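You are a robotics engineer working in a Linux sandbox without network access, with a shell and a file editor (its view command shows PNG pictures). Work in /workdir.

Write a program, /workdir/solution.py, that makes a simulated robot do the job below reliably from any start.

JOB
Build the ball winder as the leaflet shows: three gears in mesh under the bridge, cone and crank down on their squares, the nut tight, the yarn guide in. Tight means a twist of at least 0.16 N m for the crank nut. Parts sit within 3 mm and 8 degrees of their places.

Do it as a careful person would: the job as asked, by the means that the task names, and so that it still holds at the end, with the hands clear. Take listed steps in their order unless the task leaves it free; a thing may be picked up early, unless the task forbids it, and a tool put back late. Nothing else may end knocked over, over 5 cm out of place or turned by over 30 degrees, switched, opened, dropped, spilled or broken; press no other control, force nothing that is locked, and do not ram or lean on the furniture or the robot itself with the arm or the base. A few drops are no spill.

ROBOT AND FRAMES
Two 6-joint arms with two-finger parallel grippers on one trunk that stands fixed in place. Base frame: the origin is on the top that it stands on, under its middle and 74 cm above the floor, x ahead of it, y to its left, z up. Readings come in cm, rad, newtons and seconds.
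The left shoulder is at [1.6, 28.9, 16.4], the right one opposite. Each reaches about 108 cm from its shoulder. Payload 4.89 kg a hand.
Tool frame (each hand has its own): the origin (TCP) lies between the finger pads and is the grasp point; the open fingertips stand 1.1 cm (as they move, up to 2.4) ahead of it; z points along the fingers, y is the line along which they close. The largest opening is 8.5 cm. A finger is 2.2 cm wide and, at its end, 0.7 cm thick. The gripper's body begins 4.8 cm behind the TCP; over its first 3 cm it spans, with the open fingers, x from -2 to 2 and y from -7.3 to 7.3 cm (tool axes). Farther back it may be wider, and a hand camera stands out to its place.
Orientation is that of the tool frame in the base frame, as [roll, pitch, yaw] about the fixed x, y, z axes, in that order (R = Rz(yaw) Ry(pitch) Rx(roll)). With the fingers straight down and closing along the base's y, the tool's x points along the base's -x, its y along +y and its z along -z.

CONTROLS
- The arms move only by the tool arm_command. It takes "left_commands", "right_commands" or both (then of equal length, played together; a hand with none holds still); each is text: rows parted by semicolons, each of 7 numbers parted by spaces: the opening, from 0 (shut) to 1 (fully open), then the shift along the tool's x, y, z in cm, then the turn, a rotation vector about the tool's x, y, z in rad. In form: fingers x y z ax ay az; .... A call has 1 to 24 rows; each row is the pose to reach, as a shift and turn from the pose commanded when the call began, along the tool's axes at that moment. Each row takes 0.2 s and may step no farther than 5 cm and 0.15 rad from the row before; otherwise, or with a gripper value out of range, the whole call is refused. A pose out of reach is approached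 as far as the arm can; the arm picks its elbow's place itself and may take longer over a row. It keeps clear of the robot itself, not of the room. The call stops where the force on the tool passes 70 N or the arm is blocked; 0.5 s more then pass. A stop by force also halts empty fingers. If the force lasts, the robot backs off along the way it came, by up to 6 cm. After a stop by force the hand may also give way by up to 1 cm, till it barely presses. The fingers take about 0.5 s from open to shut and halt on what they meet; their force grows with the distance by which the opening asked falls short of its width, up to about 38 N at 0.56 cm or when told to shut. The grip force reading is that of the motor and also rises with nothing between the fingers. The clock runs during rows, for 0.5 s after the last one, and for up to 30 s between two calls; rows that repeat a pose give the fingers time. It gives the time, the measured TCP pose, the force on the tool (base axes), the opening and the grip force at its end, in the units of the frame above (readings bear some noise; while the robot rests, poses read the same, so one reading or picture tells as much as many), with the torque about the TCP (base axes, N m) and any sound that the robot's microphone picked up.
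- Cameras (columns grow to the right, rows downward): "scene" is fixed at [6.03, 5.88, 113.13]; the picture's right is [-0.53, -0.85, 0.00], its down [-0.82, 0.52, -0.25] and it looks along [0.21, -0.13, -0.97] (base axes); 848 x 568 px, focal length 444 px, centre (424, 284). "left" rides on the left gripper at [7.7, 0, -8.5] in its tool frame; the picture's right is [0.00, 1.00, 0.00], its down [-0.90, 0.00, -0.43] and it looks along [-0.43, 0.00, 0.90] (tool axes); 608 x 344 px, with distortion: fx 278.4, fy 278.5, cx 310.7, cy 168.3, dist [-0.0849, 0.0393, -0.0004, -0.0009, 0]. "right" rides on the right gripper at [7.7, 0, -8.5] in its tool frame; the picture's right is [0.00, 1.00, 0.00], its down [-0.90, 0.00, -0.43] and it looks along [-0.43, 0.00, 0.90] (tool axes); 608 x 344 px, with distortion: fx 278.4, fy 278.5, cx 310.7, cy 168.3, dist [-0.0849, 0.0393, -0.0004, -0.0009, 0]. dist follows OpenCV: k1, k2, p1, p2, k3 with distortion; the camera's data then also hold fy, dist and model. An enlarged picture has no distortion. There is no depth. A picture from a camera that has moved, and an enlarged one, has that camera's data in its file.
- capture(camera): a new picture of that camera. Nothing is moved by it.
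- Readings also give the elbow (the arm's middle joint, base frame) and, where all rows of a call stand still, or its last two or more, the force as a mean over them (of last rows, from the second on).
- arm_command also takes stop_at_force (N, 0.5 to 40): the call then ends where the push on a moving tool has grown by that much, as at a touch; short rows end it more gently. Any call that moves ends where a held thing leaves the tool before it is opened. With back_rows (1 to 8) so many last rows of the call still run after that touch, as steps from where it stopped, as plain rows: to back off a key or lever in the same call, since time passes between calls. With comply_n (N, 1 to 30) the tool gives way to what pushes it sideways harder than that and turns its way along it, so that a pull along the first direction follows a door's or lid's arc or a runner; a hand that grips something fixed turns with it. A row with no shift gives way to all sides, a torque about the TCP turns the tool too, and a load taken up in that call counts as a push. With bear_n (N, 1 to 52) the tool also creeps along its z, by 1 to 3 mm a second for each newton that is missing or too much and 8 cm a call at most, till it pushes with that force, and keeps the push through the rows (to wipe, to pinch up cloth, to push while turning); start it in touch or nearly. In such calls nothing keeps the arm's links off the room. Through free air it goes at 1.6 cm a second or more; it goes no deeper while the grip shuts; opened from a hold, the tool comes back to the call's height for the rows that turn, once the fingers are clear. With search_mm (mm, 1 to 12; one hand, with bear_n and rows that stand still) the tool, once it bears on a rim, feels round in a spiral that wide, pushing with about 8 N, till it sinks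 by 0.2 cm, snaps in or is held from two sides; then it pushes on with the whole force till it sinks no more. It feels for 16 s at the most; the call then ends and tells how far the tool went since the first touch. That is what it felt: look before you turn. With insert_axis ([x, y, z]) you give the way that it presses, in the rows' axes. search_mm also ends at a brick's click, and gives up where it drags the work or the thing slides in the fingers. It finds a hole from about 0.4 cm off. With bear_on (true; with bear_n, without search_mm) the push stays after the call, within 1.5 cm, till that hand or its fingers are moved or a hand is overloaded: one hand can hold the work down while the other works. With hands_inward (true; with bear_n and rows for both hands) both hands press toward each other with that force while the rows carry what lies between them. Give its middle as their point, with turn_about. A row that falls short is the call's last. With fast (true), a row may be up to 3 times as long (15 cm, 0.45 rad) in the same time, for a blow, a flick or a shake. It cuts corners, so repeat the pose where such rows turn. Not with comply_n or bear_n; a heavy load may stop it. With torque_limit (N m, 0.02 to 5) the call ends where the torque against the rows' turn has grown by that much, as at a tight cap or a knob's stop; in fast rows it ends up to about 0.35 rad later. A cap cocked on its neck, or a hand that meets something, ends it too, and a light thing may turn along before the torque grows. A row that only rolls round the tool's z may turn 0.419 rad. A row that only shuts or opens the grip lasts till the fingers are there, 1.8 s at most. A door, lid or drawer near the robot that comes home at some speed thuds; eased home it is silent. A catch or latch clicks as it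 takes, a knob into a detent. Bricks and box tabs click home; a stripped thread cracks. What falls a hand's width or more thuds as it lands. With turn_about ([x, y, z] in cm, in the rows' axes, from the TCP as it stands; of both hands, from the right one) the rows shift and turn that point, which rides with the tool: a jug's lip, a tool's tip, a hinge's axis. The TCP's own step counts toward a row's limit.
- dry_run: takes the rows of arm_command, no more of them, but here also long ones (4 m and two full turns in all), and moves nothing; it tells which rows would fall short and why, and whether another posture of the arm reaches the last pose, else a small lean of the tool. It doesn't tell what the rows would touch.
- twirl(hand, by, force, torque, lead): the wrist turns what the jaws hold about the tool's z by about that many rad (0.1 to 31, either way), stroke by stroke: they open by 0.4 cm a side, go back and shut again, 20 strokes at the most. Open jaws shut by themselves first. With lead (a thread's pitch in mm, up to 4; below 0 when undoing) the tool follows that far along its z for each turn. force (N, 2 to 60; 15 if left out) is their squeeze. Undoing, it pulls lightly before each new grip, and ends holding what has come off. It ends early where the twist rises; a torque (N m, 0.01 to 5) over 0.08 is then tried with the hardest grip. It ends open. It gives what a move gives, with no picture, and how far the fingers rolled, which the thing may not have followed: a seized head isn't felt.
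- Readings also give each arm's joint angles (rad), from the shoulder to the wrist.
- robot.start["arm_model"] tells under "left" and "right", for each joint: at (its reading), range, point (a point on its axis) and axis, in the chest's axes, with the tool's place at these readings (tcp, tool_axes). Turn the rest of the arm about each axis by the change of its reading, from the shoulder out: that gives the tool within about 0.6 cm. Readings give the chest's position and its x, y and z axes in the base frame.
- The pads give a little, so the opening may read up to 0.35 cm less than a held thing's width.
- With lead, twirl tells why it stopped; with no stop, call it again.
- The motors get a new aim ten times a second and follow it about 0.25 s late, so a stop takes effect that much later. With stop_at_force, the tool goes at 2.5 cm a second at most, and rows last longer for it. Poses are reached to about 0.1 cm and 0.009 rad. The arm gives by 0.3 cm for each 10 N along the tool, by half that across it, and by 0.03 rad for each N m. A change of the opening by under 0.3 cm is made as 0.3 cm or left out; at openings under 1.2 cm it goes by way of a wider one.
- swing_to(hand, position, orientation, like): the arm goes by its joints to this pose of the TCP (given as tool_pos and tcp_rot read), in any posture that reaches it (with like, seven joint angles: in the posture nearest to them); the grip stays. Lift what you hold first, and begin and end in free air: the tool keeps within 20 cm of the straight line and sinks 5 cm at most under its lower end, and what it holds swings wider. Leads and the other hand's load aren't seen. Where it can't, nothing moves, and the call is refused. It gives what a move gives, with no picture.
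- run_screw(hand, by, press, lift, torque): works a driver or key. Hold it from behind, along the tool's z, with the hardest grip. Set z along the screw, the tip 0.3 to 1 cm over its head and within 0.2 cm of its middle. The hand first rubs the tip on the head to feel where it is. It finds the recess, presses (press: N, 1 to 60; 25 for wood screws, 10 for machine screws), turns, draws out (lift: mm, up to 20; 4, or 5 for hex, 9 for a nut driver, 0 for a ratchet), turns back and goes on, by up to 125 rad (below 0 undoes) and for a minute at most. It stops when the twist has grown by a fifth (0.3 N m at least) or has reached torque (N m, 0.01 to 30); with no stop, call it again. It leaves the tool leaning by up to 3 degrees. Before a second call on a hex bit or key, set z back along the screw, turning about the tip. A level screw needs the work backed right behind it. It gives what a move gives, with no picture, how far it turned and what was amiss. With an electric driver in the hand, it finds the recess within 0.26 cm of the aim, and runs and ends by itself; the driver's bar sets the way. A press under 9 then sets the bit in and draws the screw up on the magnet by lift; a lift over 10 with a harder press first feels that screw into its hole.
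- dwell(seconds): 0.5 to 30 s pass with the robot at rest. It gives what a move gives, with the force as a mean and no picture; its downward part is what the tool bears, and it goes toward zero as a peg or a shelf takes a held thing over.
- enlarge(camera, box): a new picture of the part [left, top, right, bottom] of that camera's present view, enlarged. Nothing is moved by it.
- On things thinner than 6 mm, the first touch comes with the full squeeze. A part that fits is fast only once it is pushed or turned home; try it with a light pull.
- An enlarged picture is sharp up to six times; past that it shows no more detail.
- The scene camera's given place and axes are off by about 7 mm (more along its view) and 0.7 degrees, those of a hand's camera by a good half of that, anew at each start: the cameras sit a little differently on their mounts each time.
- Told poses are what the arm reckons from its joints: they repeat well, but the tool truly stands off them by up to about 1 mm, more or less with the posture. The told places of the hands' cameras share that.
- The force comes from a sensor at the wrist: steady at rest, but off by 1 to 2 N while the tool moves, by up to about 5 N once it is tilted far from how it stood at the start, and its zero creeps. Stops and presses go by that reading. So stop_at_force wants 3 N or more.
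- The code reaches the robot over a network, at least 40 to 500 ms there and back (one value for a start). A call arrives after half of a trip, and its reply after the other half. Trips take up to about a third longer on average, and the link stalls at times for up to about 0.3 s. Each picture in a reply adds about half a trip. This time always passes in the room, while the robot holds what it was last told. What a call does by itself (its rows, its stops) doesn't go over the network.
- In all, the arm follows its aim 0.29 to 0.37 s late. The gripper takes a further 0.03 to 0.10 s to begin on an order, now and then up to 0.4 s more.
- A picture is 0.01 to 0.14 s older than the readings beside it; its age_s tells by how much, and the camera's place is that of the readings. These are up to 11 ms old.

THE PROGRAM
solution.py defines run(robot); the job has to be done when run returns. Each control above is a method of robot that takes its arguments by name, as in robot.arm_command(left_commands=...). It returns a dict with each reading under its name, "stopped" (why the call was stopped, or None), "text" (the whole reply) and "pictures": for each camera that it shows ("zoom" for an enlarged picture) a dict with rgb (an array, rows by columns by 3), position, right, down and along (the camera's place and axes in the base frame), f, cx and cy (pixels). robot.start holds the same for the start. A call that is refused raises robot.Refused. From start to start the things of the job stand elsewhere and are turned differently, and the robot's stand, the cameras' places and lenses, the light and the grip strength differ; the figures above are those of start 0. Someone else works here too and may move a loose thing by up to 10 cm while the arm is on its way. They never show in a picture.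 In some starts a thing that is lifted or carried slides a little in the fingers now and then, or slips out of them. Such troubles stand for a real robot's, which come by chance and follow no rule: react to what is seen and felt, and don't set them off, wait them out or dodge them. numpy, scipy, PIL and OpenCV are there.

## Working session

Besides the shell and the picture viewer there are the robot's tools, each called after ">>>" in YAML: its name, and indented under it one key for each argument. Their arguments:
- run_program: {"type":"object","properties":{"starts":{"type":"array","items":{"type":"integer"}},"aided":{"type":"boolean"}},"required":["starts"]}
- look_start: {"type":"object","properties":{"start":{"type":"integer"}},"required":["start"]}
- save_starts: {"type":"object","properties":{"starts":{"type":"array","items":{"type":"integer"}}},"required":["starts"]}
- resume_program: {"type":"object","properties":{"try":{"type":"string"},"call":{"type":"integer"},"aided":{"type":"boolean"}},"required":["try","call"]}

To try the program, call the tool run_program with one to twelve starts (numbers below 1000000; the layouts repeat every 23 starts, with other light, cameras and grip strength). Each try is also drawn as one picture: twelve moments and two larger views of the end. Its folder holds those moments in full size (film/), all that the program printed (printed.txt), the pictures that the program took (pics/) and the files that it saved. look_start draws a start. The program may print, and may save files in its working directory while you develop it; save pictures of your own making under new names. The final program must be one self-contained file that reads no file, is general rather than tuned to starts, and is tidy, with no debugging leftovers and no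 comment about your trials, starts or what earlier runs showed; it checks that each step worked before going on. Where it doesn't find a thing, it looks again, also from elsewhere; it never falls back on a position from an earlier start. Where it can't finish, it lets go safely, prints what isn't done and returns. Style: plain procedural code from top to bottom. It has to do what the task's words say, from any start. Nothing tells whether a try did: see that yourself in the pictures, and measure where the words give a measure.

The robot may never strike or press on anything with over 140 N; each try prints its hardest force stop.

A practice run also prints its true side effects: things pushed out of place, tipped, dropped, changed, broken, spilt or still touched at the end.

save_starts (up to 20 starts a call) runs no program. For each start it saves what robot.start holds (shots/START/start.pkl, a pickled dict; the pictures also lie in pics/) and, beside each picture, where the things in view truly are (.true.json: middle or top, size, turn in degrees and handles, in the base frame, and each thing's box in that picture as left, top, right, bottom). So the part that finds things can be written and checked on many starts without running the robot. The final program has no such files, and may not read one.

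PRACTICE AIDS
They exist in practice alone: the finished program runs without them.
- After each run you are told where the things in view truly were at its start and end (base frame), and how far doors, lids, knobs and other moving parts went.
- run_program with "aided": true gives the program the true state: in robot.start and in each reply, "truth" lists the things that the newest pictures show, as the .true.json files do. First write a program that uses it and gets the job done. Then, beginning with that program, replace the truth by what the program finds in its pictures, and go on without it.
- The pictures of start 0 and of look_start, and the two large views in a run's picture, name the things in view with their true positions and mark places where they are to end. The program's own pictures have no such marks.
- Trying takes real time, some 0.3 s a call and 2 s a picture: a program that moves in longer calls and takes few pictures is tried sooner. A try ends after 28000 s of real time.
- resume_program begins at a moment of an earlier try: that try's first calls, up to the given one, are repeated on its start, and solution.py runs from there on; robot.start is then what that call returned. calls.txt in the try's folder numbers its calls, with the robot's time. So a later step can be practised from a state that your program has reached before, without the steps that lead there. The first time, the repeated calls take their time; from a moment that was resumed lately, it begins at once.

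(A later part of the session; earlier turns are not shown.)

```bash
cd /workdir && cat src/g_look.py src/h_task.py
```

```text
# ---------------------------------------------------------------- looking

# The share of its edges that a close picture has to bear out before a thing counts as seen.
SUPPORT = dict(base=0.3, large=0.33, idler=0.33, small=0.33, bridge=0.33, crank=0.36, nut=0.3, cone=0.3, guide=0.33)


def take(cell, hand, name=None, T=None, margin=1.0):
    """A picture from this hand: of its whole view, or enlarged round the place where a thing should be."""
    if cell["moved"]:
        cell["now"], cell["moved"] = cell["robot"].dwell(seconds=0.5), False
    lens = cell["robot"].start["pictures"][hand]
    size = np.array(lens["rgb"].shape[1::-1], float)
    middle, half = size / 2, size / 2
    if name:
        q = apply(inv(tool_pose(cell, hand) @ CAMERA @ cell["mount"][hand]) @ T, SHAPES[name]["corners"])
        uv = np.clip(q[:, :2] / np.maximum(q[:, 2:], 1.0) * lens["f"] * 0.97 + (lens["cx"], lens["cy"]), 0, size)
        half = size * np.clip(((np.ptp(uv, axis=0) / 2 + margin * lens["f"] / q[:, 2].mean()) / size).max(), 0.09, 0.5)
        middle = np.clip((uv.min(0) + uv.max(0)) / 2, half, size - half)
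    reply = cell["robot"].enlarge(camera=hand, box=[int(round(v)) for v in (*(middle - half), *(middle + half))])
    return new_shot(cell, reply["pictures"]["zoom"], hand)


def view_pose(target, distance, yaw, lean):
    """The tool's pose from which its camera has the target a little below the fingers."""
    R = down(yaw, lean)
    return pose(target - apply(R, CAMERA[:3, 3] + distance * unit((-0.28, 0, 1)))) @ R


def look_at(cell, hand, name, T, avoid=(), margin=2.0):
    """A picture of a thing and this margin round it, from well above and not from the ways to avoid.

    None if the arm can't get there."""
    target, views = apply(T, SHAPES[name]["middle"]), []
    distance = 14 + 0.5 * SHAPES[name]["size"] + 1.5 * margin
    for yaw, lean, more in product(range(-180, 180, 30), (-25, -10, 0, 15, 30, 45), (0, 6)):
        goal = view_pose(target, distance + more, yaw, lean)
        angles, way = joints_for(cell["arm"][hand], goal), apply(goal, CAMERA[:3, 3]) - target
        if angles is not None and all(angle_between(way, other) > 22 for other in avoid):
            slant = abs(angle_between(way, UP) - 30 * (name == "guide" and tilt_of(T) < 30 and margin < 8))
            cost = np.abs(angles - joints_now(cell, hand)).max() + slant / 20 + more / 6
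            views.append((cost + abs(yaw) / (60 if name == "bridge" else 200), goal, angles))
    blocks = [planes for other, U in cell["at"].items() if other not in (name, "board", "base") and margin < 8
              for planes in move_planes(U, SHAPES[other]["bulk"])] + cell["furniture"][1:]
    tries = 0
    for _, goal, angles in sorted(views, key=lambda view: view[0]):
        eye = apply(goal, CAMERA[:3, 3])
        arms = np.vstack([balls_of(cell["arm"][hand], angles)[:24], cell["parked"][OTHER[hand]]])
        free = (cdist(np.linspace(target, eye, 12), arms[:, :3]) - arms[:, 3]).min() > 1.5
        if (tries < 6 and free and elbow_room(cell, hand, angles) > 3.5 and room_for_hand(cell, hand, goal, WIDEST) > 2
                and not crosses(blocks, target[None], eye[None])[0]):
            if travel(cell, hand, goal, WIDEST):
                return take(cell, hand, name, T, margin)
            tries += 1
    return None


def survey(cell, hand, sweep=0):
    """Wide pictures of this hand's side of the table: of the far part, then of the near one."""
    shots = []
    x, y, z, yaw = [(34, 24, 44, 0), (36, 40, 42, 20), (38, 10, 40, -15)][sweep % 3]
    for lean in (8, 35):
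        R = down(SIDE[hand] * yaw, lean)
        if travel(cell, hand, pose(np.array([x, SIDE[hand] * y, z]) - apply(R, CAMERA[:3, 3])) @ R, WIDEST):
            shots.append(take(cell, hand))
    return shots


def camera_misses(v, base, seen):
    """By how many pixels the base is missed if the camera sits off by v[:6] and the base stands off by v[6:]."""
    T = shift(*v[6:8]) @ base @ spin(v[8])
    misses = [project(dict(shot, pose=shot["told"] @ from_vector(v)), apply(T, points)) - uv for shot, points, uv in seen]
    return np.r_[np.concatenate(misses).ravel(), v[:3] * (6, 6, 2), v[3:6] * 250]


def calibrate(cell, hand):
    """Find how the camera really sits on this hand, and which way round the winder's base stands, from pictures of
    the base taken all round it. Tells whether they agree."""
    shape, rough, shots, trials = SHAPES["base"], cell["at"]["base"], [], []
    for yaw, lean in ((50, 0), (0, 12), (-50, 0)):
        if travel(cell, hand, view_pose(apply(rough, (0, 0, 3)), 27, SIDE[hand] * yaw, lean), WIDEST):
            shots.append(take(cell, hand, "base", rough, 1.5))
    for base in (rough, rough @ spin(180)):
        seen, total = [], 0.0
        for shot in shots:
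            guesses = [shift(0, 0, z) @ base @ spin(yaw) for yaw in (-3, 0, 3) for z in np.arange(-2.4, 2.5, 0.6)]
            fits = [refined("base", T, [shot], (), (0.5, 0.3, 0.2, 0.1, 0.1))
                    for _, T in best_matches(shape, guesses, shot, 3.0, 0.2)[:2]]
            support, T = max(fits, key=lambda fit: fit[0])
            if support > SUPPORT["base"]:
                points = visible_edges(shape, T, shot, most=60)[0]
                seen.append((shot, points, project(shot, apply(T, points))))
                total += support
        trials.append((total, base, seen))
    _, base, seen = max(trials, key=lambda trial: trial[0])
    if len(seen) < 2:
        return False
    fit = least_squares(camera_misses, np.zeros(9), x_scale=[1, 1, 1, 0.03, 0.03, 0.03, 1, 1, 3], args=(base, seen))
    if np.sqrt(np.mean(fit.fun ** 2)) > 1.5:
        return False
    cell["mount"][hand], cell["at"]["base"] = from_vector(fit.x), shift(*fit.x[6:8]) @ base @ spin(fit.x[8])
    return True


def refined(name, T, shots, others, slack=(0.3, 0.2, 0.1, 0.06)):
    """Fit the thing from this pose on: (support, pose). A gear is tried turned on by parts of a tooth and, for its
    square, by whole teeth."""
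    shape = SHAPES[name]
    T = fit_edges(shape, T, shots, slack, others=others)
    if name in TEETH:
        pitch = 360 / TEETH[name]
        T = max((T @ spin(pitch * k / 6) for k in range(-2, 4)), key=lambda U: edge_support(shape, U, shots, others))
        T = fit_edges(shape, T, shots, slack[-2:], others=others)
        options = [T @ spin(pitch * k) for k in range(dict(large=6, idler=1, small=5)[name])]
        T = max(options, key=lambda U: edge_support(SQUARE, U, shots, others))
    return edge_support(shape, T, shots, others), T


def likely(cell, name, T, shots, others, support):
    """Whether the thing could really be there: in view, of the right colour, and resting on something."""
    skin = apply(T, SHAPES[name]["skin"])
    shown = [shot for shot in shots if in_picture(shot, project(shot, skin)).mean() > 0.8
             and crosses(others + shot["hiding"], skin + 0.2 * UP, shot["pose"][None, :3, 3]).mean() < 0.5]
    plain = name in PALE or support > 1.6 * SUPPORT[name]
    return (any(plain or standing_out(name, T, shot) > 0.08 for shot in shown)
            and room_around(cell, SHAPES[name], T, [name]) < 0.7)


def above_ground(cell, name, T, shot):
    """The pose, drawn toward the camera if it would reach into the board or the table."""
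    middle, eye = apply(T, SHAPES[name]["middle"]), shot["pose"][:3, 3]
    sunk = max(0.0, resting(cell, name, middle, T)[2, 3] - T[2, 3])
    return pose((eye - middle) * sunk / max(1.0, eye[2] - middle[2])) @ T


def unlike(shape, matches, count):
    """The best of the matches, without those that are much like a better one."""
    kept, marks = [], shape["middle"] + np.array([(0, 0, 0), 2 * UP, shape["longest"] * shape["size"] / 2])
    for _, T in matches:
        if len(kept) < count and all(np.abs(apply(T, marks) - apply(U, marks))[:, :2].max() > 0.7 for U in kept):
            kept.append(T)
    return kept


def locate(cell, name, shots, near, radius=2.0):
    """Find a thing that lies within the radius of this pose, in any posture, also on the winder: (support, pose)."""
    shape, others = SHAPES[name], sight_blocks(cell, shots, name)
    shot = dict(shots[-1], known=[(SHAPES[other], U, sight_blocks(cell, shots, other))
                                  for other, U in cell["at"].items() if other != name])
    spot, fits = apply(near, shape["middle"]), [(0.0, 0.0, near)]
    by_base = (np.abs(apply(inv(cell["at"]["base"]), spot)[:2]) - (4.8, 13)).max() < radius + 1
    spot = on_level(shot, project(shot, spot), 2.5)[0]
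    for leans in ((0, 180), LEANS):
        guesses = guesses_at(cell, name, spot, leans)
        matches = best_matches(shape, guesses, shot, radius + shape["size"] / 12, 0.1 + shape["size"] / 80,
                               levels=(0, 1.6, 3.6, 5.8) if by_base else (0,))
        level = [next((T for _, T in matches if abs(tilt_of(T) - lean) < 1), near) for lean in (0, 180, 90)]
        for T in unlike(shape, matches, 10) + level[2:] if leans == LEANS else [near, *level[:2]]:
            T = above_ground(cell, name, fit_edges(shape, T, [shot], (0.5, 0.3)), shot)
            support, T = refined(name, T, [shot], others)
            if len(shots) > 1:
                support, T = refined(name, T, shots, others, (0.5, 0.3, 0.2, 0.1, 0.06))
            raised = above_ground(cell, name, T, shot)
            if raised[2, 3] < T[2, 3] + 1 and likely(cell, name, raised, shots, others, support):
                fits.append((edge_evidence(shape, T, shots, others), support, raised))
        _, support, T = max(fits, key=lambda fit: fit[0])
        if support > 1.5 * SUPPORT[name] and abs(wrap(tilt_of(T), 180)) < 3:
            break
    return support, T


def either_look(cell, name, near, shots, margin):
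    """A picture of a place from the nearer hand or else the other, from another way than those taken so far."""
    ways = [shot["pose"][:3, 3] - apply(near, SHAPES[name]["middle"]) for shot in shots]
    first, second = sorted(HANDS, key=lambda hand: -SIDE[hand] * near[1, 3])
    return look_at(cell, first, name, near, ways, margin) or look_at(cell, second, name, near, ways, margin)


def confirm(cell, name, near):
    """Look at a place from close by, from two ways if in doubt. Gives the pictures if the thing is there."""
    shots, support, T = [], 0.0, near
    for _ in range(2):
        shot = either_look(cell, name, T, shots, 2.0)
        if shot is None:
            break
        shots.append(shot)
        support, T = locate(cell, name, shots, T)
        if support < 0.7 * SUPPORT[name] or (support > 1.4 * SUPPORT[name] and tilt_of(T) < 3):
            break
    if support < SUPPORT[name]:
        return None
    cell["at"][name] = T
    return shots


def search_near(cell, name, near):
    """Search the ground all round a place, from two ways if need be. Gives close pictures of the thing, or None."""
    shots, found = [], None
    while len(shots) < 2 and not found:
        shots.append(either_look(cell, name, near, shots, 11.0))
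        if shots[-1] is None:
            break
        support, T = locate(cell, name, shots[-1:], near, 13.0)
        found = confirm(cell, name, T) if support > 0.7 * SUPPORT[name] else None
    return found


def look_for(cell, name):
    """Find the thing where it was last seen, or near there, or anywhere on the table. Gives close pictures, or None."""
    last = cell["at"].pop(name, None)
    shots = None if last is None or cell.pop("lost", False) else confirm(cell, name, last)
    if last is not None and not shots:
        shots = search_near(cell, name, last)
    for sweep in range(3):
        if shots:
            break
        wide = [shot for hand in HANDS for shot in survey(cell, hand, sweep)]
        places = sightings(cell, name, wide)
        if last is not None:
            places.sort(key=lambda place: -place[0] / (15 + np.linalg.norm(place[1][:2, 3] - last[:2, 3])))
        shots = next(filter(None, (confirm(cell, name, T) for _, T in places[:3])), None)
        if places and not shots:
            shots = search_near(cell, name, places[min(sweep, len(places) - 1)][1])
    return shots


def follow_base(cell, shots):
    """Measure the winder's base again; what sits on it goes along. Tells whether it was seen."""
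    shape, old, others = SHAPES["base"], cell["at"]["base"], sight_blocks(cell, shots, "base")
    stiff = (30, 30, 150, 3e4, 3e4, 300)
    T = fit_edges(shape, old, shots, (0.2, 0.1, 0.1), stiff, others)
    support = edge_support(shape, T, shots, others)
    for radius, step in ((3.0, 0.2), (11.0, 0.35)):
        if support < 1.3 * SUPPORT["base"]:
            guesses = [old @ spin(yaw) for yaw in range(-30, 31, 2)]
            U = best_matches(shape, guesses, shots[-1], radius, step, others)[0][1]
            U = fit_edges(shape, U, shots, (0.4, 0.2, 0.1, 0.1), stiff, others)
            support, T = max((support, T), (edge_support(shape, U, shots, others), U), key=lambda fit: fit[0])
    if support > SUPPORT["base"]:
        for name in ("base", *cell["done"]):
            cell["at"][name] = pose(T[:3, 3]) @ spin(heading(T)) @ inv(old) @ cell["at"][name]
    return support > SUPPORT["base"]


# ---------------------------------------------------------------- taking hold

# Where a part may be held: x and y of the place, the least height there, the height that the fingertips keep above,
# the part's width, the step between the turns of the hand (and the first turn), how far past the place the fingertips
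# reach, and the greatest lean with which the part can be fitted (below 0: it has to be taken anew for that).
HOLDS = dict(large=[(0, 0, 2.6, 1.35, 2.2, (15, 0), 1.2, 40)],
             idler=[(0, 0, 1.9, 1.3, 2.2, (15, 0), 0.6, 30)],
             small=[(0, 0, 2.6, 1.35, 2.2, (15, 0), 1.2, 30)],
             bridge=[(0, y, 0.5, -9, 3.78, (180, 90), 0.8, 20) for y in (-0.5, 1.5, -2.5)],
             crank=[(2.2, 0, 0.8, 0.3, 2.6, (180, 0), 0.5, 20), (5.04, 0, 3.2, 1.5, 1.62, (15, 0), 1.0, -1)],
             nut=[(0, 0, 1.2, 0.3, 2.82, (22.5, 0), 0.9, 0)],
             cone=[(0, 0, 5.6, 2.0, 3.75, (15, 0), 1.1, 20)],
             guide=[(0, 0, 7.2, 0, 1.2, (180, 0), 1.0, 50), (0, 0, 5.5, 0, 1.38, (180, 90), 0.3, 50)])
BACK = 6.5


def grasps(name):
    """All ways to hold the part: the tool's pose in the part's frame, the width, and a cost."""
    found = []
    for rank, (x, y, height, floor, width, (step, first), depth, most) in enumerate(HOLDS[name]):
        for lean in (0, *(s * a for a in (10, 20, 30, 40, 50, 60, 75, 90) for s in (1, -1))):
            a = np.radians(abs(lean))
            z = max(height, floor + depth * np.cos(a) + 1.1 * np.sin(a))
            for yaw in np.arange(first, first + 360, step):
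                T = shift(x, y, z) @ down(yaw, lean) @ shift(0, 0, depth - tips_ahead(width))
                fits = abs(lean) <= most
                found.append(dict(pose=T, width=width, fits=fits, cost=abs(lean) / 12 + 0.5 * rank + 8 * (not fits)))
    return found


def pinches(name, now):
    """Ways to just pinch the part as it lies, with the fingers closing level, so as to put it down better."""
    points, centre, found = apply(now, SHAPES[name]["point"]), apply(now, HOLDS[name][0][:3]), []
    first = np.degrees(np.arctan2(*now[1::-1, 2])) if 20 < tilt_of(now) < 160 else heading(now)
    reaches = (1.1, 0.3), (1.1, 0.3 + BOARD_TOP), (0.45, 0.3)
    for yaw, lean, (depth, floor) in product(range(0, 360, 15), range(-60, 61, 15), reaches):
        tips = pose(centre) @ down(first + yaw, lean) @ shift(0, 0, depth)
        tips = shift(0, 0, max(0, floor - tips[2, 3] + 1.1 * abs(tips[2, 0]))) @ tips
        q = apply(inv(tips), points)
        between = q[(np.abs(q[:, 0]) < 1.1) & (np.abs(q[:, 2] + 1.8) < 1.8)]
        firm = between[(np.abs(between[:, 0]) < 0.9) & (between[:, 2] < -0.2)]
        touched = [firm[side * firm[:, 1] > (side * between[:, 1]).max() - 0.12] for side in (1, -1) if len(firm)]
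        if len(touched) and all(map(len, touched)) and 0.8 < np.ptp(between[:, 1]) < 7.8:
            width, middle = np.ptp(between[:, 1]), (between[:, 1].min() + between[:, 1].max()) / 2
            skew = cdist(touched[0][:, ::2], touched[1][:, ::2]).min() / width
            found += [dict(pose=inv(now) @ tips @ shift(0, middle, -tips_ahead(width)), width=width, fits=False,
                           cost=15 + 15 * skew - 2 * depth)] if skew < 0.5 else []
    return found


def seats(cell, name):
    """The poses in which the part sits right on the winder, each with a cost."""
    base, at = cell["at"]["base"], cell["at"]
    turned = {other: heading(inv(base) @ at[other]) for other in ("large", "idler", "small") if other in cell["done"]}
    if name in ("idler", "small"):
        mate = "large" if name == "idler" else "idler"
        first = 90 - (0.5 + (90 + turned[mate]) * TEETH[mate] / 360) * 360 / TEETH[name]
        return [(0, base @ shift(0, AXLES[name], 2.4) @ spin(first + 360 * k / TEETH[name])) for k in range(TEETH[name])]
    if name == "crank":
        ways = [turned["large"] + 90 * k for k in range(4)]
        return [(abs(wrap(way - 180)) / 20, base @ shift(0, AXLES["large"], 6.0) @ spin(way)) for way in ways]
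    y, z, first, step = dict(large=(AXLES["large"], 2.4, 0, 90), bridge=(sum(DOWELS) / 2, 5.0, 0, 360),
                             nut=(AXLES["large"], THREAD_START, 0, 22.5), cone=(AXLES["small"], 6.0, 0, 15),
                             guide=(SOCKET, 2.54, 0, 180))[name]
    return [(0, base @ shift(0, y, z) @ spin(first + way)) for way in np.arange(0, 360, step)]


def places_for(cell, hand, name, grasp, targets):
    """Those of the target poses at which this hand can let go of the part, the best first: (cost, pose)."""
    hand_open = hand_shape(round(grasp["width"] + 0.9, 1))
    rated = [(cost + awkward(cell, hand, T @ grasp["pose"]), T) for cost, T in targets
             if apply(T @ grasp["pose"], hand_open["corners"])[:, 2].min() > BOARD_TOP + 0.1]
    for cost, T in sorted(rated, key=lambda place: place[0]):
        tool = T @ grasp["pose"]
        if (cost < np.inf and all(room_around(cell, hand_open, tool @ shift(0, 0, -back), [name]) > 0.1 for back in (0, 3))
                and awkward(cell, hand, shift(0, 0, 8) @ tool) < np.inf):
            yield cost, T


def rests(cell, hand, name, now):
    """Poses in which the part can be put down on a free piece of the board, to be taken anew: each with a cost."""
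    shape = SHAPES[name]
    spots = [apply(cell["at"]["board"], (x, y, 0)) for x in range(-11, 12, 2) for y in range(-36, 37, 3)]
    spots.sort(key=lambda spot: np.linalg.norm(spot[:2] - (38, SIDE[hand] * 19)))
    reach = max(4.0, np.linalg.norm(shape["corners"][:, :2] - shape["middle"][:2], axis=1).max())
    free = make_shape([lathe([(reach + 1.5, 1.2), (reach + 1.5, 5)], n=12)], spacing=0.7)
    spot = max(spots, key=lambda spot: min(0.0, room_around(cell, free, pose(spot), [name]) - 0.25))
    level = inv(leaning_to(now[:3, 2])) @ pose(axes=now[:3, :3])
    tilts = [tilt for tilt in (0, 25, 50, 70, 90, 135, 180) if tilt < tilt_of(now) + 23]
    ways = [(tilt / 6, leaning_to(np.r_[unit(now[:2, 2]) * np.sin(np.radians(tilt)), np.cos(np.radians(tilt))]) @ level)
            for tilt in tilts]
    return [(cost, shift(0, 0, 0.25) @ resting(cell, name, spot, spin(yaw) @ R))
            for cost, R in ways for yaw in range(0, 360, 45)]


def worked_out(cell, name, hand, grasp, targets):
    """The plan for taking the part with this grasp, with what it costs besides the grasp; None if there is no room."""
    now, width = cell["at"][name], grasp["width"]
    tool = now @ grasp["pose"]
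    ready = tool @ shift(0, 0, -BACK)
    if gap_between(hand_shape(round(width + 0.4, 1)), tool, SHAPES[name], now) < 0:
        return None
    postures = [awkward(cell, hand, T) for T in (tool, ready, shift(0, 0, 3.5) @ tool)]
    openings = []
    for extra in (1.8, 0.9) if max(postures) < np.inf else ():
        hand_open = hand_shape(round(width + extra, 1))
        rooms = [room_around(cell, hand_open, tool @ shift(0, 0, -back), [name]) for back in (0, 0.7, 2.5, 4.5)]
        if rooms[0] > 0.12 and min(rooms[1:]) > 0.2:
            openings.append((4 * max(0, 0.8 - min(rooms[1:])) + 1.8 - extra, width + extra))
    wide = [w for w in (min(WIDEST, width + 4), width + 1.8)
            if openings and room_around(cell, hand_shape(round(w, 1)), ready) > 0.7]
    for direct in (True, False)[not grasp["fits"]:] if wide else ():
        for cost, _ in places_for(cell, hand, name, grasp, targets[direct]):
            cost += max(postures) - postures[0] + min(openings)[0] + 8 * (grasp["fits"] and not direct)
            return dict(grasp, hand=hand, direct=direct, wide=wide[0], opening=min(openings)[1], ready=ready, cost=cost)
    return None


def plans_for(cell, name):
    """Ways to take the part from where it lies, the best first; those like one already tried come later."""
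    now, rated, waiting = cell["at"][name], [], []
    for hand, grasp in product(HANDS, grasps(name) + pinches(name, now)):
        tool = now @ grasp["pose"]
        tried = sum(np.abs(T - tool)[:3, :3].max() < 0.3 and np.abs(T - tool).max() < 3 for T in cell["tried"])
        cost = awkward(cell, hand, tool) + grasp["cost"] + max(0, -SIDE[hand] * now[1, 3] / 8) + 2 * tried
        rated += [(cost, hand, grasp)] if cost < np.inf else []
    targets = {hand: (rests(cell, hand, name, now), seats(cell, name)) for hand in HANDS}
    for cost, hand, grasp in sorted(rated, key=lambda option: option[0]):
        while waiting and waiting[0]["cost"] <= cost + 1.0:
            yield waiting.pop(0)
        plan = worked_out(cell, name, hand, grasp, targets[hand])
        if plan:
            waiting = sorted([*waiting, dict(plan, cost=plan["cost"] + cost)], key=lambda other: other["cost"])
    yield from waiting
```

```bash
cd /workdir && cat src/i_hold.py src/j_fit.py src/k_run.py; cat devtail.py devdrop.py
```

```text
def close_in(cell, name, shots):
    """Bring a hand over the part and look once more from there. Gives the plan to follow, or None."""
    for _ in range(3):
        old = cell["at"][name]
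        plan = next((plan for plan in islice(plans_for(cell, name), 25)
                     if travel(cell, plan["hand"], plan["ready"], plan["wide"], [old @ plan["pose"]])), None)
        if plan is None:
            return None
        shots = [*shots[-2:], take(cell, plan["hand"], name, old, 1.5)]
        others = sight_blocks(cell, shots, name)
        support, T = refined(name, old, shots[-1:], others)
        if support < 1.2 * SUPPORT[name]:
            support, T = max((support, T), locate(cell, name, shots[-1:], old), key=lambda fit: fit[0])
        if support < SUPPORT[name]:
            return None
        # Pictures from several ways give the depth better, as long as their told places agree.
        joint = refined(name, T, shots, others)[1]
        cell["at"][name] = joint if edge_support(SHAPES[name], joint, shots[-1:], others) > 0.9 * support else T
        change = to_vector(inv(old) @ cell["at"][name])
        if np.linalg.norm(change[:3]) < 0.5 and np.linalg.norm(change[3:]) < 0.1:
            return plan
    return None


def held_at(cell, hand):
    return tool_pose(cell, hand) @ cell["held"][hand][1]


def holds(cell, hand, plan):
    return abs(cell["now"][hand + "_width"] - plan["width"]) < 0.5


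def lift(cell, name, plan):
    """Raise the held part straight up until it is off whatever it sat on. Tells whether it is still held."""
    hand = plan["hand"]
    shape, T, least = SHAPES[name], held_at(cell, hand), 2.0 if name == "guide" else 1.5
    under = [(SHAPES[other], U) for other, U in cell["at"].items()
             if other != "board" and gap_between(shape, T, SHAPES[other], U) < 0.1]
    if under:
        clear = (z for z in np.arange(least, 9, 0.5) if all(gap_between(shape, shift(0, 0, z) @ T, *u) > 0.5 for u in under))
        slide(cell, hand, next(clear, 9), 25)
    else:
        move(cell, hand, [shift(0, 0, least + 1) @ cell["aim"][hand]], length=0.8)
    return holds(cell, hand, plan) or lose(cell, hand)


def take_hold(cell, name, plan):
    """Bring the fingers round the part and close them. Tells whether it is between them."""
    hand, tool = plan["hand"], cell["at"][name] @ plan["pose"]
    cell["tried"].append(tool)
    move(cell, hand, [tool @ shift(0, 0, 1.5 - BACK)], plan["opening"])
    if move(cell, hand, [tool], length=0.5, stop_at_force=8):
        move(cell, hand, [tool], 0.0)
        if holds(cell, hand, plan):
            cell["held"][hand] = (name, inv(plan["pose"]))
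            del cell["at"][name]
            return True
    let_go(cell, hand, plan["opening"])
    return False


def lose(cell, hand):
    """The part is no longer in the fingers: it is to be looked for below them, a little back along their way."""
    name, T = cell["held"][hand][0], held_at(cell, hand)
    back = (cell["tried"][-1] - tool_pose(cell, hand))[:3, 3] * (1, 1, 0)
    spot = apply(T, SHAPES[name]["middle"]) + unit(back) * min(4.0, np.linalg.norm(back))
    cell["at"][name], cell["lost"] = resting(cell, name, spot, T), True
    del cell["held"][hand]
    move(cell, hand, [shift(0, 0, 5) @ cell["aim"][hand]])
    return False


def let_go(cell, hand, opening):
    """Open the fingers and draw the hand back."""
    if hand in cell["held"]:
        cell["at"][cell["held"][hand][0]] = held_at(cell, hand)
        del cell["held"][hand]
    move(cell, hand, [cell["aim"][hand]], opening)
    move(cell, hand, [cell["aim"][hand] @ shift(0, 0, -BACK)], length=1.5)


def check_grip(cell, hand):
    """See how the part sits in the fingers, where it may have slid or swung. Tells whether it was seen there."""
    name, grip = cell["held"][hand]
    shot = take(cell, hand, name, held_at(cell, hand), 1.5)
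    tool = shot["tool"]
    support, T = refined(name, tool @ grip, [shot], (), (0.15, 0.1, 0.05))
    if support < 1.5 * SUPPORT[name]:
        pads = tool @ shift(0, 0, 1.5)
        guesses = [pads @ turn((0, 1, 0), swing) @ inv(pads) @ tool @ grip for swing in range(-40, 41, 4)]
        for _, U in best_matches(SHAPES[name], guesses, shot, 2.0, 0.1, ways=tool[:3, [0, 2]].T)[:3]:
            support, T = max((support, T), refined(name, U, [shot], (), (0.15, 0.1, 0.05)), key=lambda fit: fit[0])
    if support > SUPPORT[name]:
        cell["held"][hand] = (name, inv(tool) @ T)
    return support > SUPPORT[name]


def put_down(cell, name, plan):
    """Set the held part on a free piece of the board."""
    hand = plan["hand"]
    check_grip(cell, hand)
    grasp = dict(plan, pose=inv(cell["held"][hand][1]))
    for _, T in places_for(cell, hand, name, grasp, rests(cell, hand, name, held_at(cell, hand))):
        if travel(cell, hand, shift(0, 0, 2) @ T @ grasp["pose"], then=[T @ grasp["pose"]]) or not holds(cell, hand, plan):
            break
    if not holds(cell, hand, plan):
        return lose(cell, hand)
    low = apply(held_at(cell, hand), SHAPES[name]["corners"])[:, 2].min()
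    move(cell, hand, [shift(0, 0, -low - 0.5) @ cell["aim"][hand]], length=0.25, stop_at_force=5)
    let_go(cell, hand, plan["width"] + 1.2)


# ---------------------------------------------------------------- fitting the parts

# How far above its seat each part is still clear of what it goes onto.
ENTRY = dict(large=6.1, idler=2.4, small=4.6, bridge=3.5, crank=2.5, nut=0.45, cone=1.2, guide=1.45)


def nearest_seat(cell, name, T):
    if name in ("nut", "cone"):
        seat = seats(cell, name)[0][1]
        return seat @ spin(heading(inv(seat) @ T))
    return min((seat for _, seat in seats(cell, name)), key=lambda seat: abs(heading(inv(seat) @ T)))


def slide(cell, hand, rise, force):
    """Go straight up or down slowly, giving way to the sides. Tells whether nothing stopped the hand."""
    calls = int(np.ceil(abs(rise) / 3.5))
    for _ in range(calls):
        move(cell, hand, [shift(0, 0, rise / calls) @ cell["aim"][hand]], length=0.15, comply_n=2, stop_at_force=force)
        if cell["now"]["stopped"]:
            return False
    return True


def height_over(cell, hand, seat):
    return held_at(cell, hand)[2, 3] - seat[2, 3]


def push_home(cell, hand, name, seat):
    """From above its seat, bring the held part down on it. Tells whether it went all the way.

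    The cone's square hole can't be seen, so the cone is lifted and turned on until it sinks."""
    for way in (0, 11, 22, 33, 44, -11, -22, -33, -44) if name == "cone" else (0,):
        above = shift(0, 0, ENTRY[name] + 0.5) @ seat @ spin(way) @ inv(cell["held"][hand][1])
        move(cell, hand, [shift(0, 0, above[2, 3] - cell["aim"][hand][2, 3]) @ cell["aim"][hand], above], length=0.5)
        slide(cell, hand, -height_over(cell, hand, seat) - 0.25, dict(nut=5, cone=10).get(name, 18))
        if height_over(cell, hand, seat) < 0.85:
            break
    else:
        if name == "cone":
            return False
    if height_over(cell, hand, seat) > 0.25:
        axis = (-cell["aim"][hand][2, :3]).round(4).tolist()
        move(cell, hand, [cell["aim"][hand]] * 2, bear_n=25 if name == "guide" else 12, search_mm=3, insert_axis=axis)
        slide(cell, hand, -max(0, height_over(cell, hand, seat)) - 0.25, 18)
    return height_over(cell, hand, seat) < 0.25


def fit_part(cell, name, plan):
    """Carry the held part to its seat and push it home. Tells whether it got there."""
    hand, hover = plan["hand"], shift(0, 0, ENTRY[name] + 1.2)
    for attempt in range(4):
        grasp = dict(plan, pose=inv(cell["held"][hand][1]))
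        places = islice(places_for(cell, hand, name, grasp, seats(cell, name)), 5)
        if not any(travel(cell, hand, hover @ T @ grasp["pose"], then=[T @ grasp["pose"]]) or not holds(cell, hand, plan)
                   for _, T in places):
            return False
        if not holds(cell, hand, plan):
            return lose(cell, hand)
        if not follow_base(cell, [take(cell, hand)]) or not check_grip(cell, hand):
            return False
        seat = nearest_seat(cell, name, held_at(cell, hand))
        off = to_vector(inv(hover @ seat) @ held_at(cell, hand))
        if np.linalg.norm(off[:3]) > 1.0 or np.linalg.norm(off[3:]) > 0.1:
            continue
        home = push_home(cell, hand, name, seat)
        if not holds(cell, hand, plan):
            return lose(cell, hand)
        if home:
            return True
        slide(cell, hand, (hover @ seat)[2, 3] - held_at(cell, hand)[2, 3], 25)
    return False


def twist_on_nut(cell, hand):
    """Turn the nut on with the hardest grip and give the twist that it then holds against, in N m."""
    move(cell, hand, [cell["aim"][hand]], 0.0)
    twists = []
    for _ in range(6):
        move(cell, hand, [cell["aim"][hand] @ spin(part) for part in (2, 4, 4, 4)])
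        twists.append(-tool_pose(cell, hand)[:3, 2] @ cell["now"][hand + "_moment"])
    move(cell, hand, [cell["aim"][hand]], 4.1)
    return np.mean(sorted(twists)[-3:])


def tighten(cell, hand):
    """Run the nut down its thread from where the hand has set it, and make it tight. Tells whether it is."""
    grip = cell["held"][hand][1]
    if held_at(cell, hand)[2, 3] > THREAD_START - 0.2:
        nut, start, angle = held_at(cell, hand), cell["aim"][hand], np.degrees(min(3.0, 2.9 - joints_now(cell, hand)[5]))
        goals = [nut @ spin(-part) @ inv(nut) @ start for part in np.linspace(0, angle, max(5, int(angle / 7.5) + 2))[1:]]
        move(cell, hand, goals, bear_n=5, comply_n=2)
    cell["at"]["nut"] = held_at(cell, hand)
    del cell["held"][hand]
    twist = 0.0
    for turns in (2.5, 2.5, 2.0, 1.0, 1.0, 1.0):
        before = cell["at"]["nut"][2, 3]
        reply = cell["robot"].twirl(hand=hand, by=2 * np.pi * turns, lead=10 * PITCH, torque=0.21)
        cell["width"][hand] = take_reply(cell, hand, reply)[hand + "_width"]
        nut = tool_pose(cell, hand) @ grip
        shots = [take(cell, hand, "nut", nut, 1.5)]
        support, cell["at"]["nut"] = refined("nut", nut, shots, sight_blocks(cell, shots, "nut"))
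        if support < SUPPORT["nut"] or tilt_of(cell["at"]["nut"]) > 6:
            break
        if reply["stopped"] or cell["at"]["nut"][2, 3] < THREAD_END + 0.15 or before - cell["at"]["nut"][2, 3] < 0.03:
            twist = twist_on_nut(cell, hand)
            if twist > 1.2 * TIGHT:
                break
    return twist > TIGHT


def is_seated(cell, name, slack=0.35):
    """Whether the part is on its seat, give or take the slack in height."""
    T = cell["at"][name]
    seat = nearest_seat(cell, name, T) @ shift(0, 0, THREAD_END - THREAD_START if name == "nut" else 0)
    off = np.abs(to_vector(inv(seat) @ T))
    turned = name != "large" and off[5] > np.radians(9)
    return off[:2].max() < 0.27 and off[2] < slack and np.linalg.norm(off[3:5]) < np.radians(7) and not turned


def sits_right(cell, hand, name):
    """Look at the part just let go of, and tell whether it is on its seat."""
    move(cell, hand, [cell["aim"][hand] @ shift(0, 0, -2)], WIDEST)
    follow_base(cell, [take(cell, hand)])
    shots = [take(cell, hand, name, cell["at"][name])]
    support, cell["at"][name] = refined(name, cell["at"][name], shots, sight_blocks(cell, shots, name))
    return support > SUPPORT[name] and is_seated(cell, name)


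def do_step(cell, name):
    """Find the part, take it (anew from the board, where the first grip won't do) and fit it."""
    for _ in range(8):
        shots = look_for(cell, name)
        if shots is None:
            return False
        plan = close_in(cell, name, shots)
        if name != "nut" and is_seated(cell, name):
            return True
        on_thread = name == "nut" and is_seated(cell, name, 1.0)
        if plan is None or not take_hold(cell, name, plan):
            continue
        hand = plan["hand"]
        if on_thread or (lift(cell, name, plan) and plan["direct"] and fit_part(cell, name, plan)):
            firm = name != "nut" or tighten(cell, hand)
            let_go(cell, hand, plan["width"] + (1.3 if name == "nut" else 0.9))
            if sits_right(cell, hand, name) and firm:
                return True
        elif hand in cell["held"]:
            put_down(cell, name, plan)
    return False


# ---------------------------------------------------------------- the job

def new_cell(robot):
    """All that the program knows: readings, where things are, what the hands hold, and which steps are done."""
    cell = dict(robot=robot, now=robot.start, moved=False, at={}, held={}, done=[], tried=[],
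                arm={hand: read_arm(robot.start, hand) for hand in HANDS},
                mount={hand: np.eye(4) for hand in HANDS}, width={hand: WIDEST for hand in HANDS})
    cell["aim"], cell["furniture"] = {hand: tool_pose(cell, hand) for hand in HANDS}, furniture(cell)
    cell["parked"] = {hand: balls_of(arm, joints_for(arm, parking(hand))) for hand, arm in cell["arm"].items()}
    return cell


def find_things(cell):
    """Look over the table, measure the winder's base and the cameras, and note where the parts seem to lie."""
    for hand in HANDS:
        move(cell, hand, [shift(0, 0, max(0, 35 - cell["aim"][hand][2, 3])) @ cell["aim"][hand]])
    for sweep in range(4):
        cell["at"] = {}
        wide = [shot for hand in HANDS for shot in survey(cell, hand, sweep)]
        places = [T for merit, T in sightings(cell, "base", wide) if merit > 0.1]
        if places:
            cell["at"]["base"] = places[0]
            cell["at"]["board"] = find_board(cell, wide)
            cell["furniture"] = furniture(cell)
            if all(calibrate(cell, hand) for hand in HANDS[::-1]):
                break
    else:
        return False
    for shot in wide:
        shot["pose"] = shot["told"] @ cell["mount"][shot["hand"]]
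    board = fit_edges(SHAPES["board"], cell["at"]["board"], wide, (0.8, 0.4), FLAT, cell["furniture"][1:])
    cell["at"].update(board=board, guide=board @ shift(*STAND, 1.3) @ spin(90), bridge=board @ shift(*RESTS, 1.7))
    for name in ("large", "idler", "small", "cone", "nut", "crank"):
        for _, T in sightings(cell, name, wide)[:1]:
            cell["at"][name] = T
    return True


def run(robot):
    cell = new_cell(robot)
    for name in STEPS if find_things(cell) else ():
        if not do_step(cell, name):
            break
        cell["done"].append(name)
    for hand in HANDS:
        park(cell, hand)
    missing = [name for name in STEPS if name not in cell["done"]]
    print("Not done: " + ", ".join(missing) if missing else "The winder is built.")




# ---- development only
import pickle, time as _time, traceback as _tb
_LOG, _NOTES, _PICS = [], [], []
np.set_printoptions(suppress=True, linewidth=170, precision=2)
_DEPTH = [0]
def _say(*a):
    _NOTES.append("  " * _DEPTH[0] + " ".join(str(x) for x in a))
    if globals().get("_ECHO"): print(_NOTES[-1], flush=True)
def _p(T):
    return "(%.2f %.2f %.2f h%.1f t%.1f)" % (*T[:3, 3], heading(T) if T[2, 2] > 0 else heading(T @ turn((0, 1, 0), 180)), tilt_of(T) if T[2, 2] > -0.3 else 180 - tilt_of(T))
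def _f(x):
    if isinstance(x, np.ndarray) and x.shape == (4, 4): return _p(x)
    if isinstance(x, dict):
        if "robot" in x: return ""
        if "rgb" in x: return "pic%s" % x.get("n")
        if "ready" in x and "direct" in x: return "plan[%s direct=%s cost=%.1f w=%.1f/%.1f G=%s]" % (x["hand"], x["direct"], x["cost"], x["opening"], x["wide"], _p(x["pose"]))
        return "{}"
    if isinstance(x, (list, tuple)): return "[" + " ".join(_f(y) for y in x[:4]) + "]" if not (len(x) and isinstance(x[0], np.ndarray) and x[0].shape[1:] == (4,) and x[0].shape != (4, 4)) else ""
    if isinstance(x, (float, np.floating)): return "%.2f" % x
    return str(x)
class _Rec:
    def __init__(s, robot):
        s.r = robot; s.start = robot.start; s.Refused = robot.Refused; s.n = 0; s.t = 0
        _LOG.append(("start", {}, dict(robot.start)))
    def __getattr__(s, name):
        f = getattr(s.r, name)
        def call(**kw):
            s.n += 1
            try:
                out = f(**kw)
            except s.Refused as e:
                _LOG.append((name, kw, ("refused", str(e)))); _say("REFUSED", name, e); raise
            _LOG.append((name, kw, dict(out))); s.t = out.get("time", s.t)
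            h = "left" if "left_commands" in kw or kw.get("hand") == "left" else "right"
            if name == "dry_run":
                if "short" in out["text"]: _say("dry:", out["text"][:150].replace("\n", " "))
            elif name in ("twirl", "arm_command") and (out.get("stopped") or len(kw) > 1):
                _say("#%d t=%.0f %s %s" % (s.n, s.t, name, {k: v for k, v in kw.items() if "commands" not in k}), out[h + "_tool_pos"], "F", out[h + "_ft_force"], "M", out[h + "_moment"], "w", out[h + "_width"], "|", (out.get("stopped") or "").replace("stopped in ", "")[:75],
                     [l for l in out["text"].split("\n") if not l.startswith(("left", "right", "time", "chest")) and "stopped" not in l])
            return out
        return call
def _trace(name, after=None, nest=True):
    f = globals().get(name)
    if f is None: return
    def g(*a, **k):
        args = " ".join(_f(x) for x in a)
        if nest: _say(">", name, args, "#%d t=%.0f" % (_R[0].n, _R[0].t))
        _DEPTH[0] += nest; t = _time.process_time()
        try: out = f(*a, **k)
        finally: _DEPTH[0] -= nest
        t = _time.process_time() - t
        _say("<" if nest else "=", name, "" if nest else args, "->", _f(out), after(out, *a) if after else "", "(%.0fs)" % t if t > 3 else "")
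        return out
    globals()[name] = g
_take = take
def take(cell, hand, *a, **k):
    s = _take(cell, hand, *a, **k); s["n"] = len(_PICS)
    _PICS.append(dict(call=_R[0].n, shot={k: v for k, v in s.items() if k not in ("lab", "rgb")}, at=dict(cell["at"]), held=dict(cell["held"]), done=list(cell["done"]), mount=dict(cell["mount"]), what=a[:1]))
    return s
for _n in ("do_step", "look_for", "close_in", "take_hold", "lift", "fit_part", "put_down", "sits_right", "tighten", "lose", "push_home", "twist_on_nut"): _trace(_n)
for _n in ("locate", "find_board"): _trace(_n, nest=False)
_trace("calibrate", lambda o, c, h: "%s base %s" % (to_vector(c["mount"][h]).round(4).tolist(), _p(c["at"]["base"])), False)
_trace("follow_base", lambda o, c, s: "%s sup %.2f" % (_p(c["at"]["base"]), edge_support(SHAPES["base"], c["at"]["base"], s, sight_blocks(c, s, "base"))), False)
_trace("sightings", nest=False)
_trace("is_seated", lambda o, c, n, *a: "off %s" % (to_vector(inv(nearest_seat(c, n, c["at"][n])) @ c["at"][n]) * (1, 1, 1, 57, 57, 57)).round(2), False)
_lsq = least_squares
def least_squares(*a, **k):
    out = _lsq(*a, **k); _say("cal rms %.2f" % np.sqrt(np.mean(out.fun ** 2)), ["%.2f" % edge_support(SHAPES["base"], k["args"][0] if 0 else shift(*out.x[6:8]) @ k["args"][0] @ spin(out.x[8]), [dict(s[0], pose=s[0]["told"] @ from_vector(out.x))]) for s in k["args"][1]]); return out
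_refined = refined
def refined(name, T, shots, *a, **k):
    out = _refined(name, T, shots, *a, **k)
    if _tb.extract_stack()[-2].name not in ("locate", "calibrate"):
        _say("refined", name, _f(shots), "%.2f" % out[0], _p(out[1]), "by", (apply(out[1], SHAPES[name]["middle"]) - apply(T, SHAPES[name]["middle"])), np.degrees(to_vector(out[1] @ inv(T))[3:]))
    return out
_run = run
_R = []
def run(robot):
    t0 = _time.process_time(); _R.append(_Rec(robot))
    if "_ST" in globals(): _LOG[0] = ("start", {}, dict(_ST["start"], **_ST["now"]))
    try:
        _run(_R[0])
    except Exception:
        _say(_tb.format_exc()); print(_tb.format_exc()[-400:])
    finally:
        print("cpu %.0f s, pictures %d" % (_time.process_time() - t0, len(_PICS)))
        for e in _LOG:
            if isinstance(e[2], dict) and e[0] == "enlarge": e[2]["pictures"] = {"zoom": dict(e[2]["pictures"]["zoom"])}
        pickle.dump(_LOG, open("log.pkl", "wb")); pickle.dump(_PICS, open("shots.pkl", "wb")); open("notes.txt", "w").write("\n".join(_NOTES) + "\n")


# ---- development only: forced drops
_SALT, _CHANCE = 1, 0.6
_DROP = dict(armed=False, rng=None, count={})
_fit_part0, _move0, _do_step0 = fit_part, move, do_step
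def fit_part(cell, name, plan):
    if _DROP["rng"] is None:
        _DROP["rng"] = np.random.default_rng([_SALT, int(cell["robot"].start["pictures"]["left"]["rgb"].sum())])
    _DROP["armed"] = _DROP["rng"].random() < _CHANCE and _DROP["count"].get(name, 0) < 2
    try: return _fit_part0(cell, name, plan)
    finally: _DROP["armed"] = False
def move(cell, hand, goals, width=None, length=4.6, **options):
    if not (_DROP["armed"] and hand in cell["held"] and not options):
        return _move0(cell, hand, goals, width, length, **options)
    _DROP["armed"] = False; name = cell["held"][hand][0]; _DROP["count"][name] = _DROP["count"].get(name, 0) + 1
    steps = in_steps(cell["aim"][hand], goals, length)
    dist = np.cumsum([0.01 + np.linalg.norm(a[:2, 3] - b[:2, 3]) for a, b in zip([cell["aim"][hand]] + steps, steps)])
    k = int(np.searchsorted(dist, dist[-1] * min(0.9999, 1.1 * _DROP["rng"].random() ** 0.7)))
    if k > 12: _move0(cell, hand, steps[:k - 12], None, length); steps, k = steps[k - 12:], 12
    steps = (steps + [steps[-1]] * 5)[:k + 4]
    rows = as_rows(cell["aim"][hand], steps)[1:]
    w = cell["now"][hand + "_width"] + 1.5
    text = ";".join(as_commands(hand, [r], 0.0 if i < max(0, k - 1) else w)[hand + "_commands"] for i, r in enumerate(rows))
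    take_reply(cell, hand, cell["robot"].arm_command(**{hand + "_commands": text}))
    _move0(cell, hand, [cell["aim"][hand]], 0.0)
    cell["robot"].dwell(seconds=1.5)
    _say("DROP", name, "from", steps[k][:3, 3], "truth", _true(cell, name, hand))
    cell["now"] = dict(cell["now"], stopped="dev drop")
    return False
def do_step(cell, name):
    try: ok = _do_step0(cell, name)
    except Exception:
        _say(_tb.format_exc()); print(_tb.format_exc()[-200:]); ok = False
    if not ok:
        print("FAILED", name)
        if cell["held"]: return False
        if name in ("large", "idler", "small", "crank") or 1: cell["at"].setdefault(name, shift(0, 0, -50))
    return True

def _true(cell, name, hand="left"):
    full = dict(bridge="gear bridge", cone="winding cone", crank="winder crank", nut="crank nut", guide="yarn guide").get(name, name + " gear")
    for cam in (hand, "scene", OTHER[hand]):
        for t in cell["robot"].capture(camera=cam).get("truth") or []:
            if t["name"] == full: return "%s tilt %s yaw %s" % (t["centre"], t["tilt"], t["yaw"])
```

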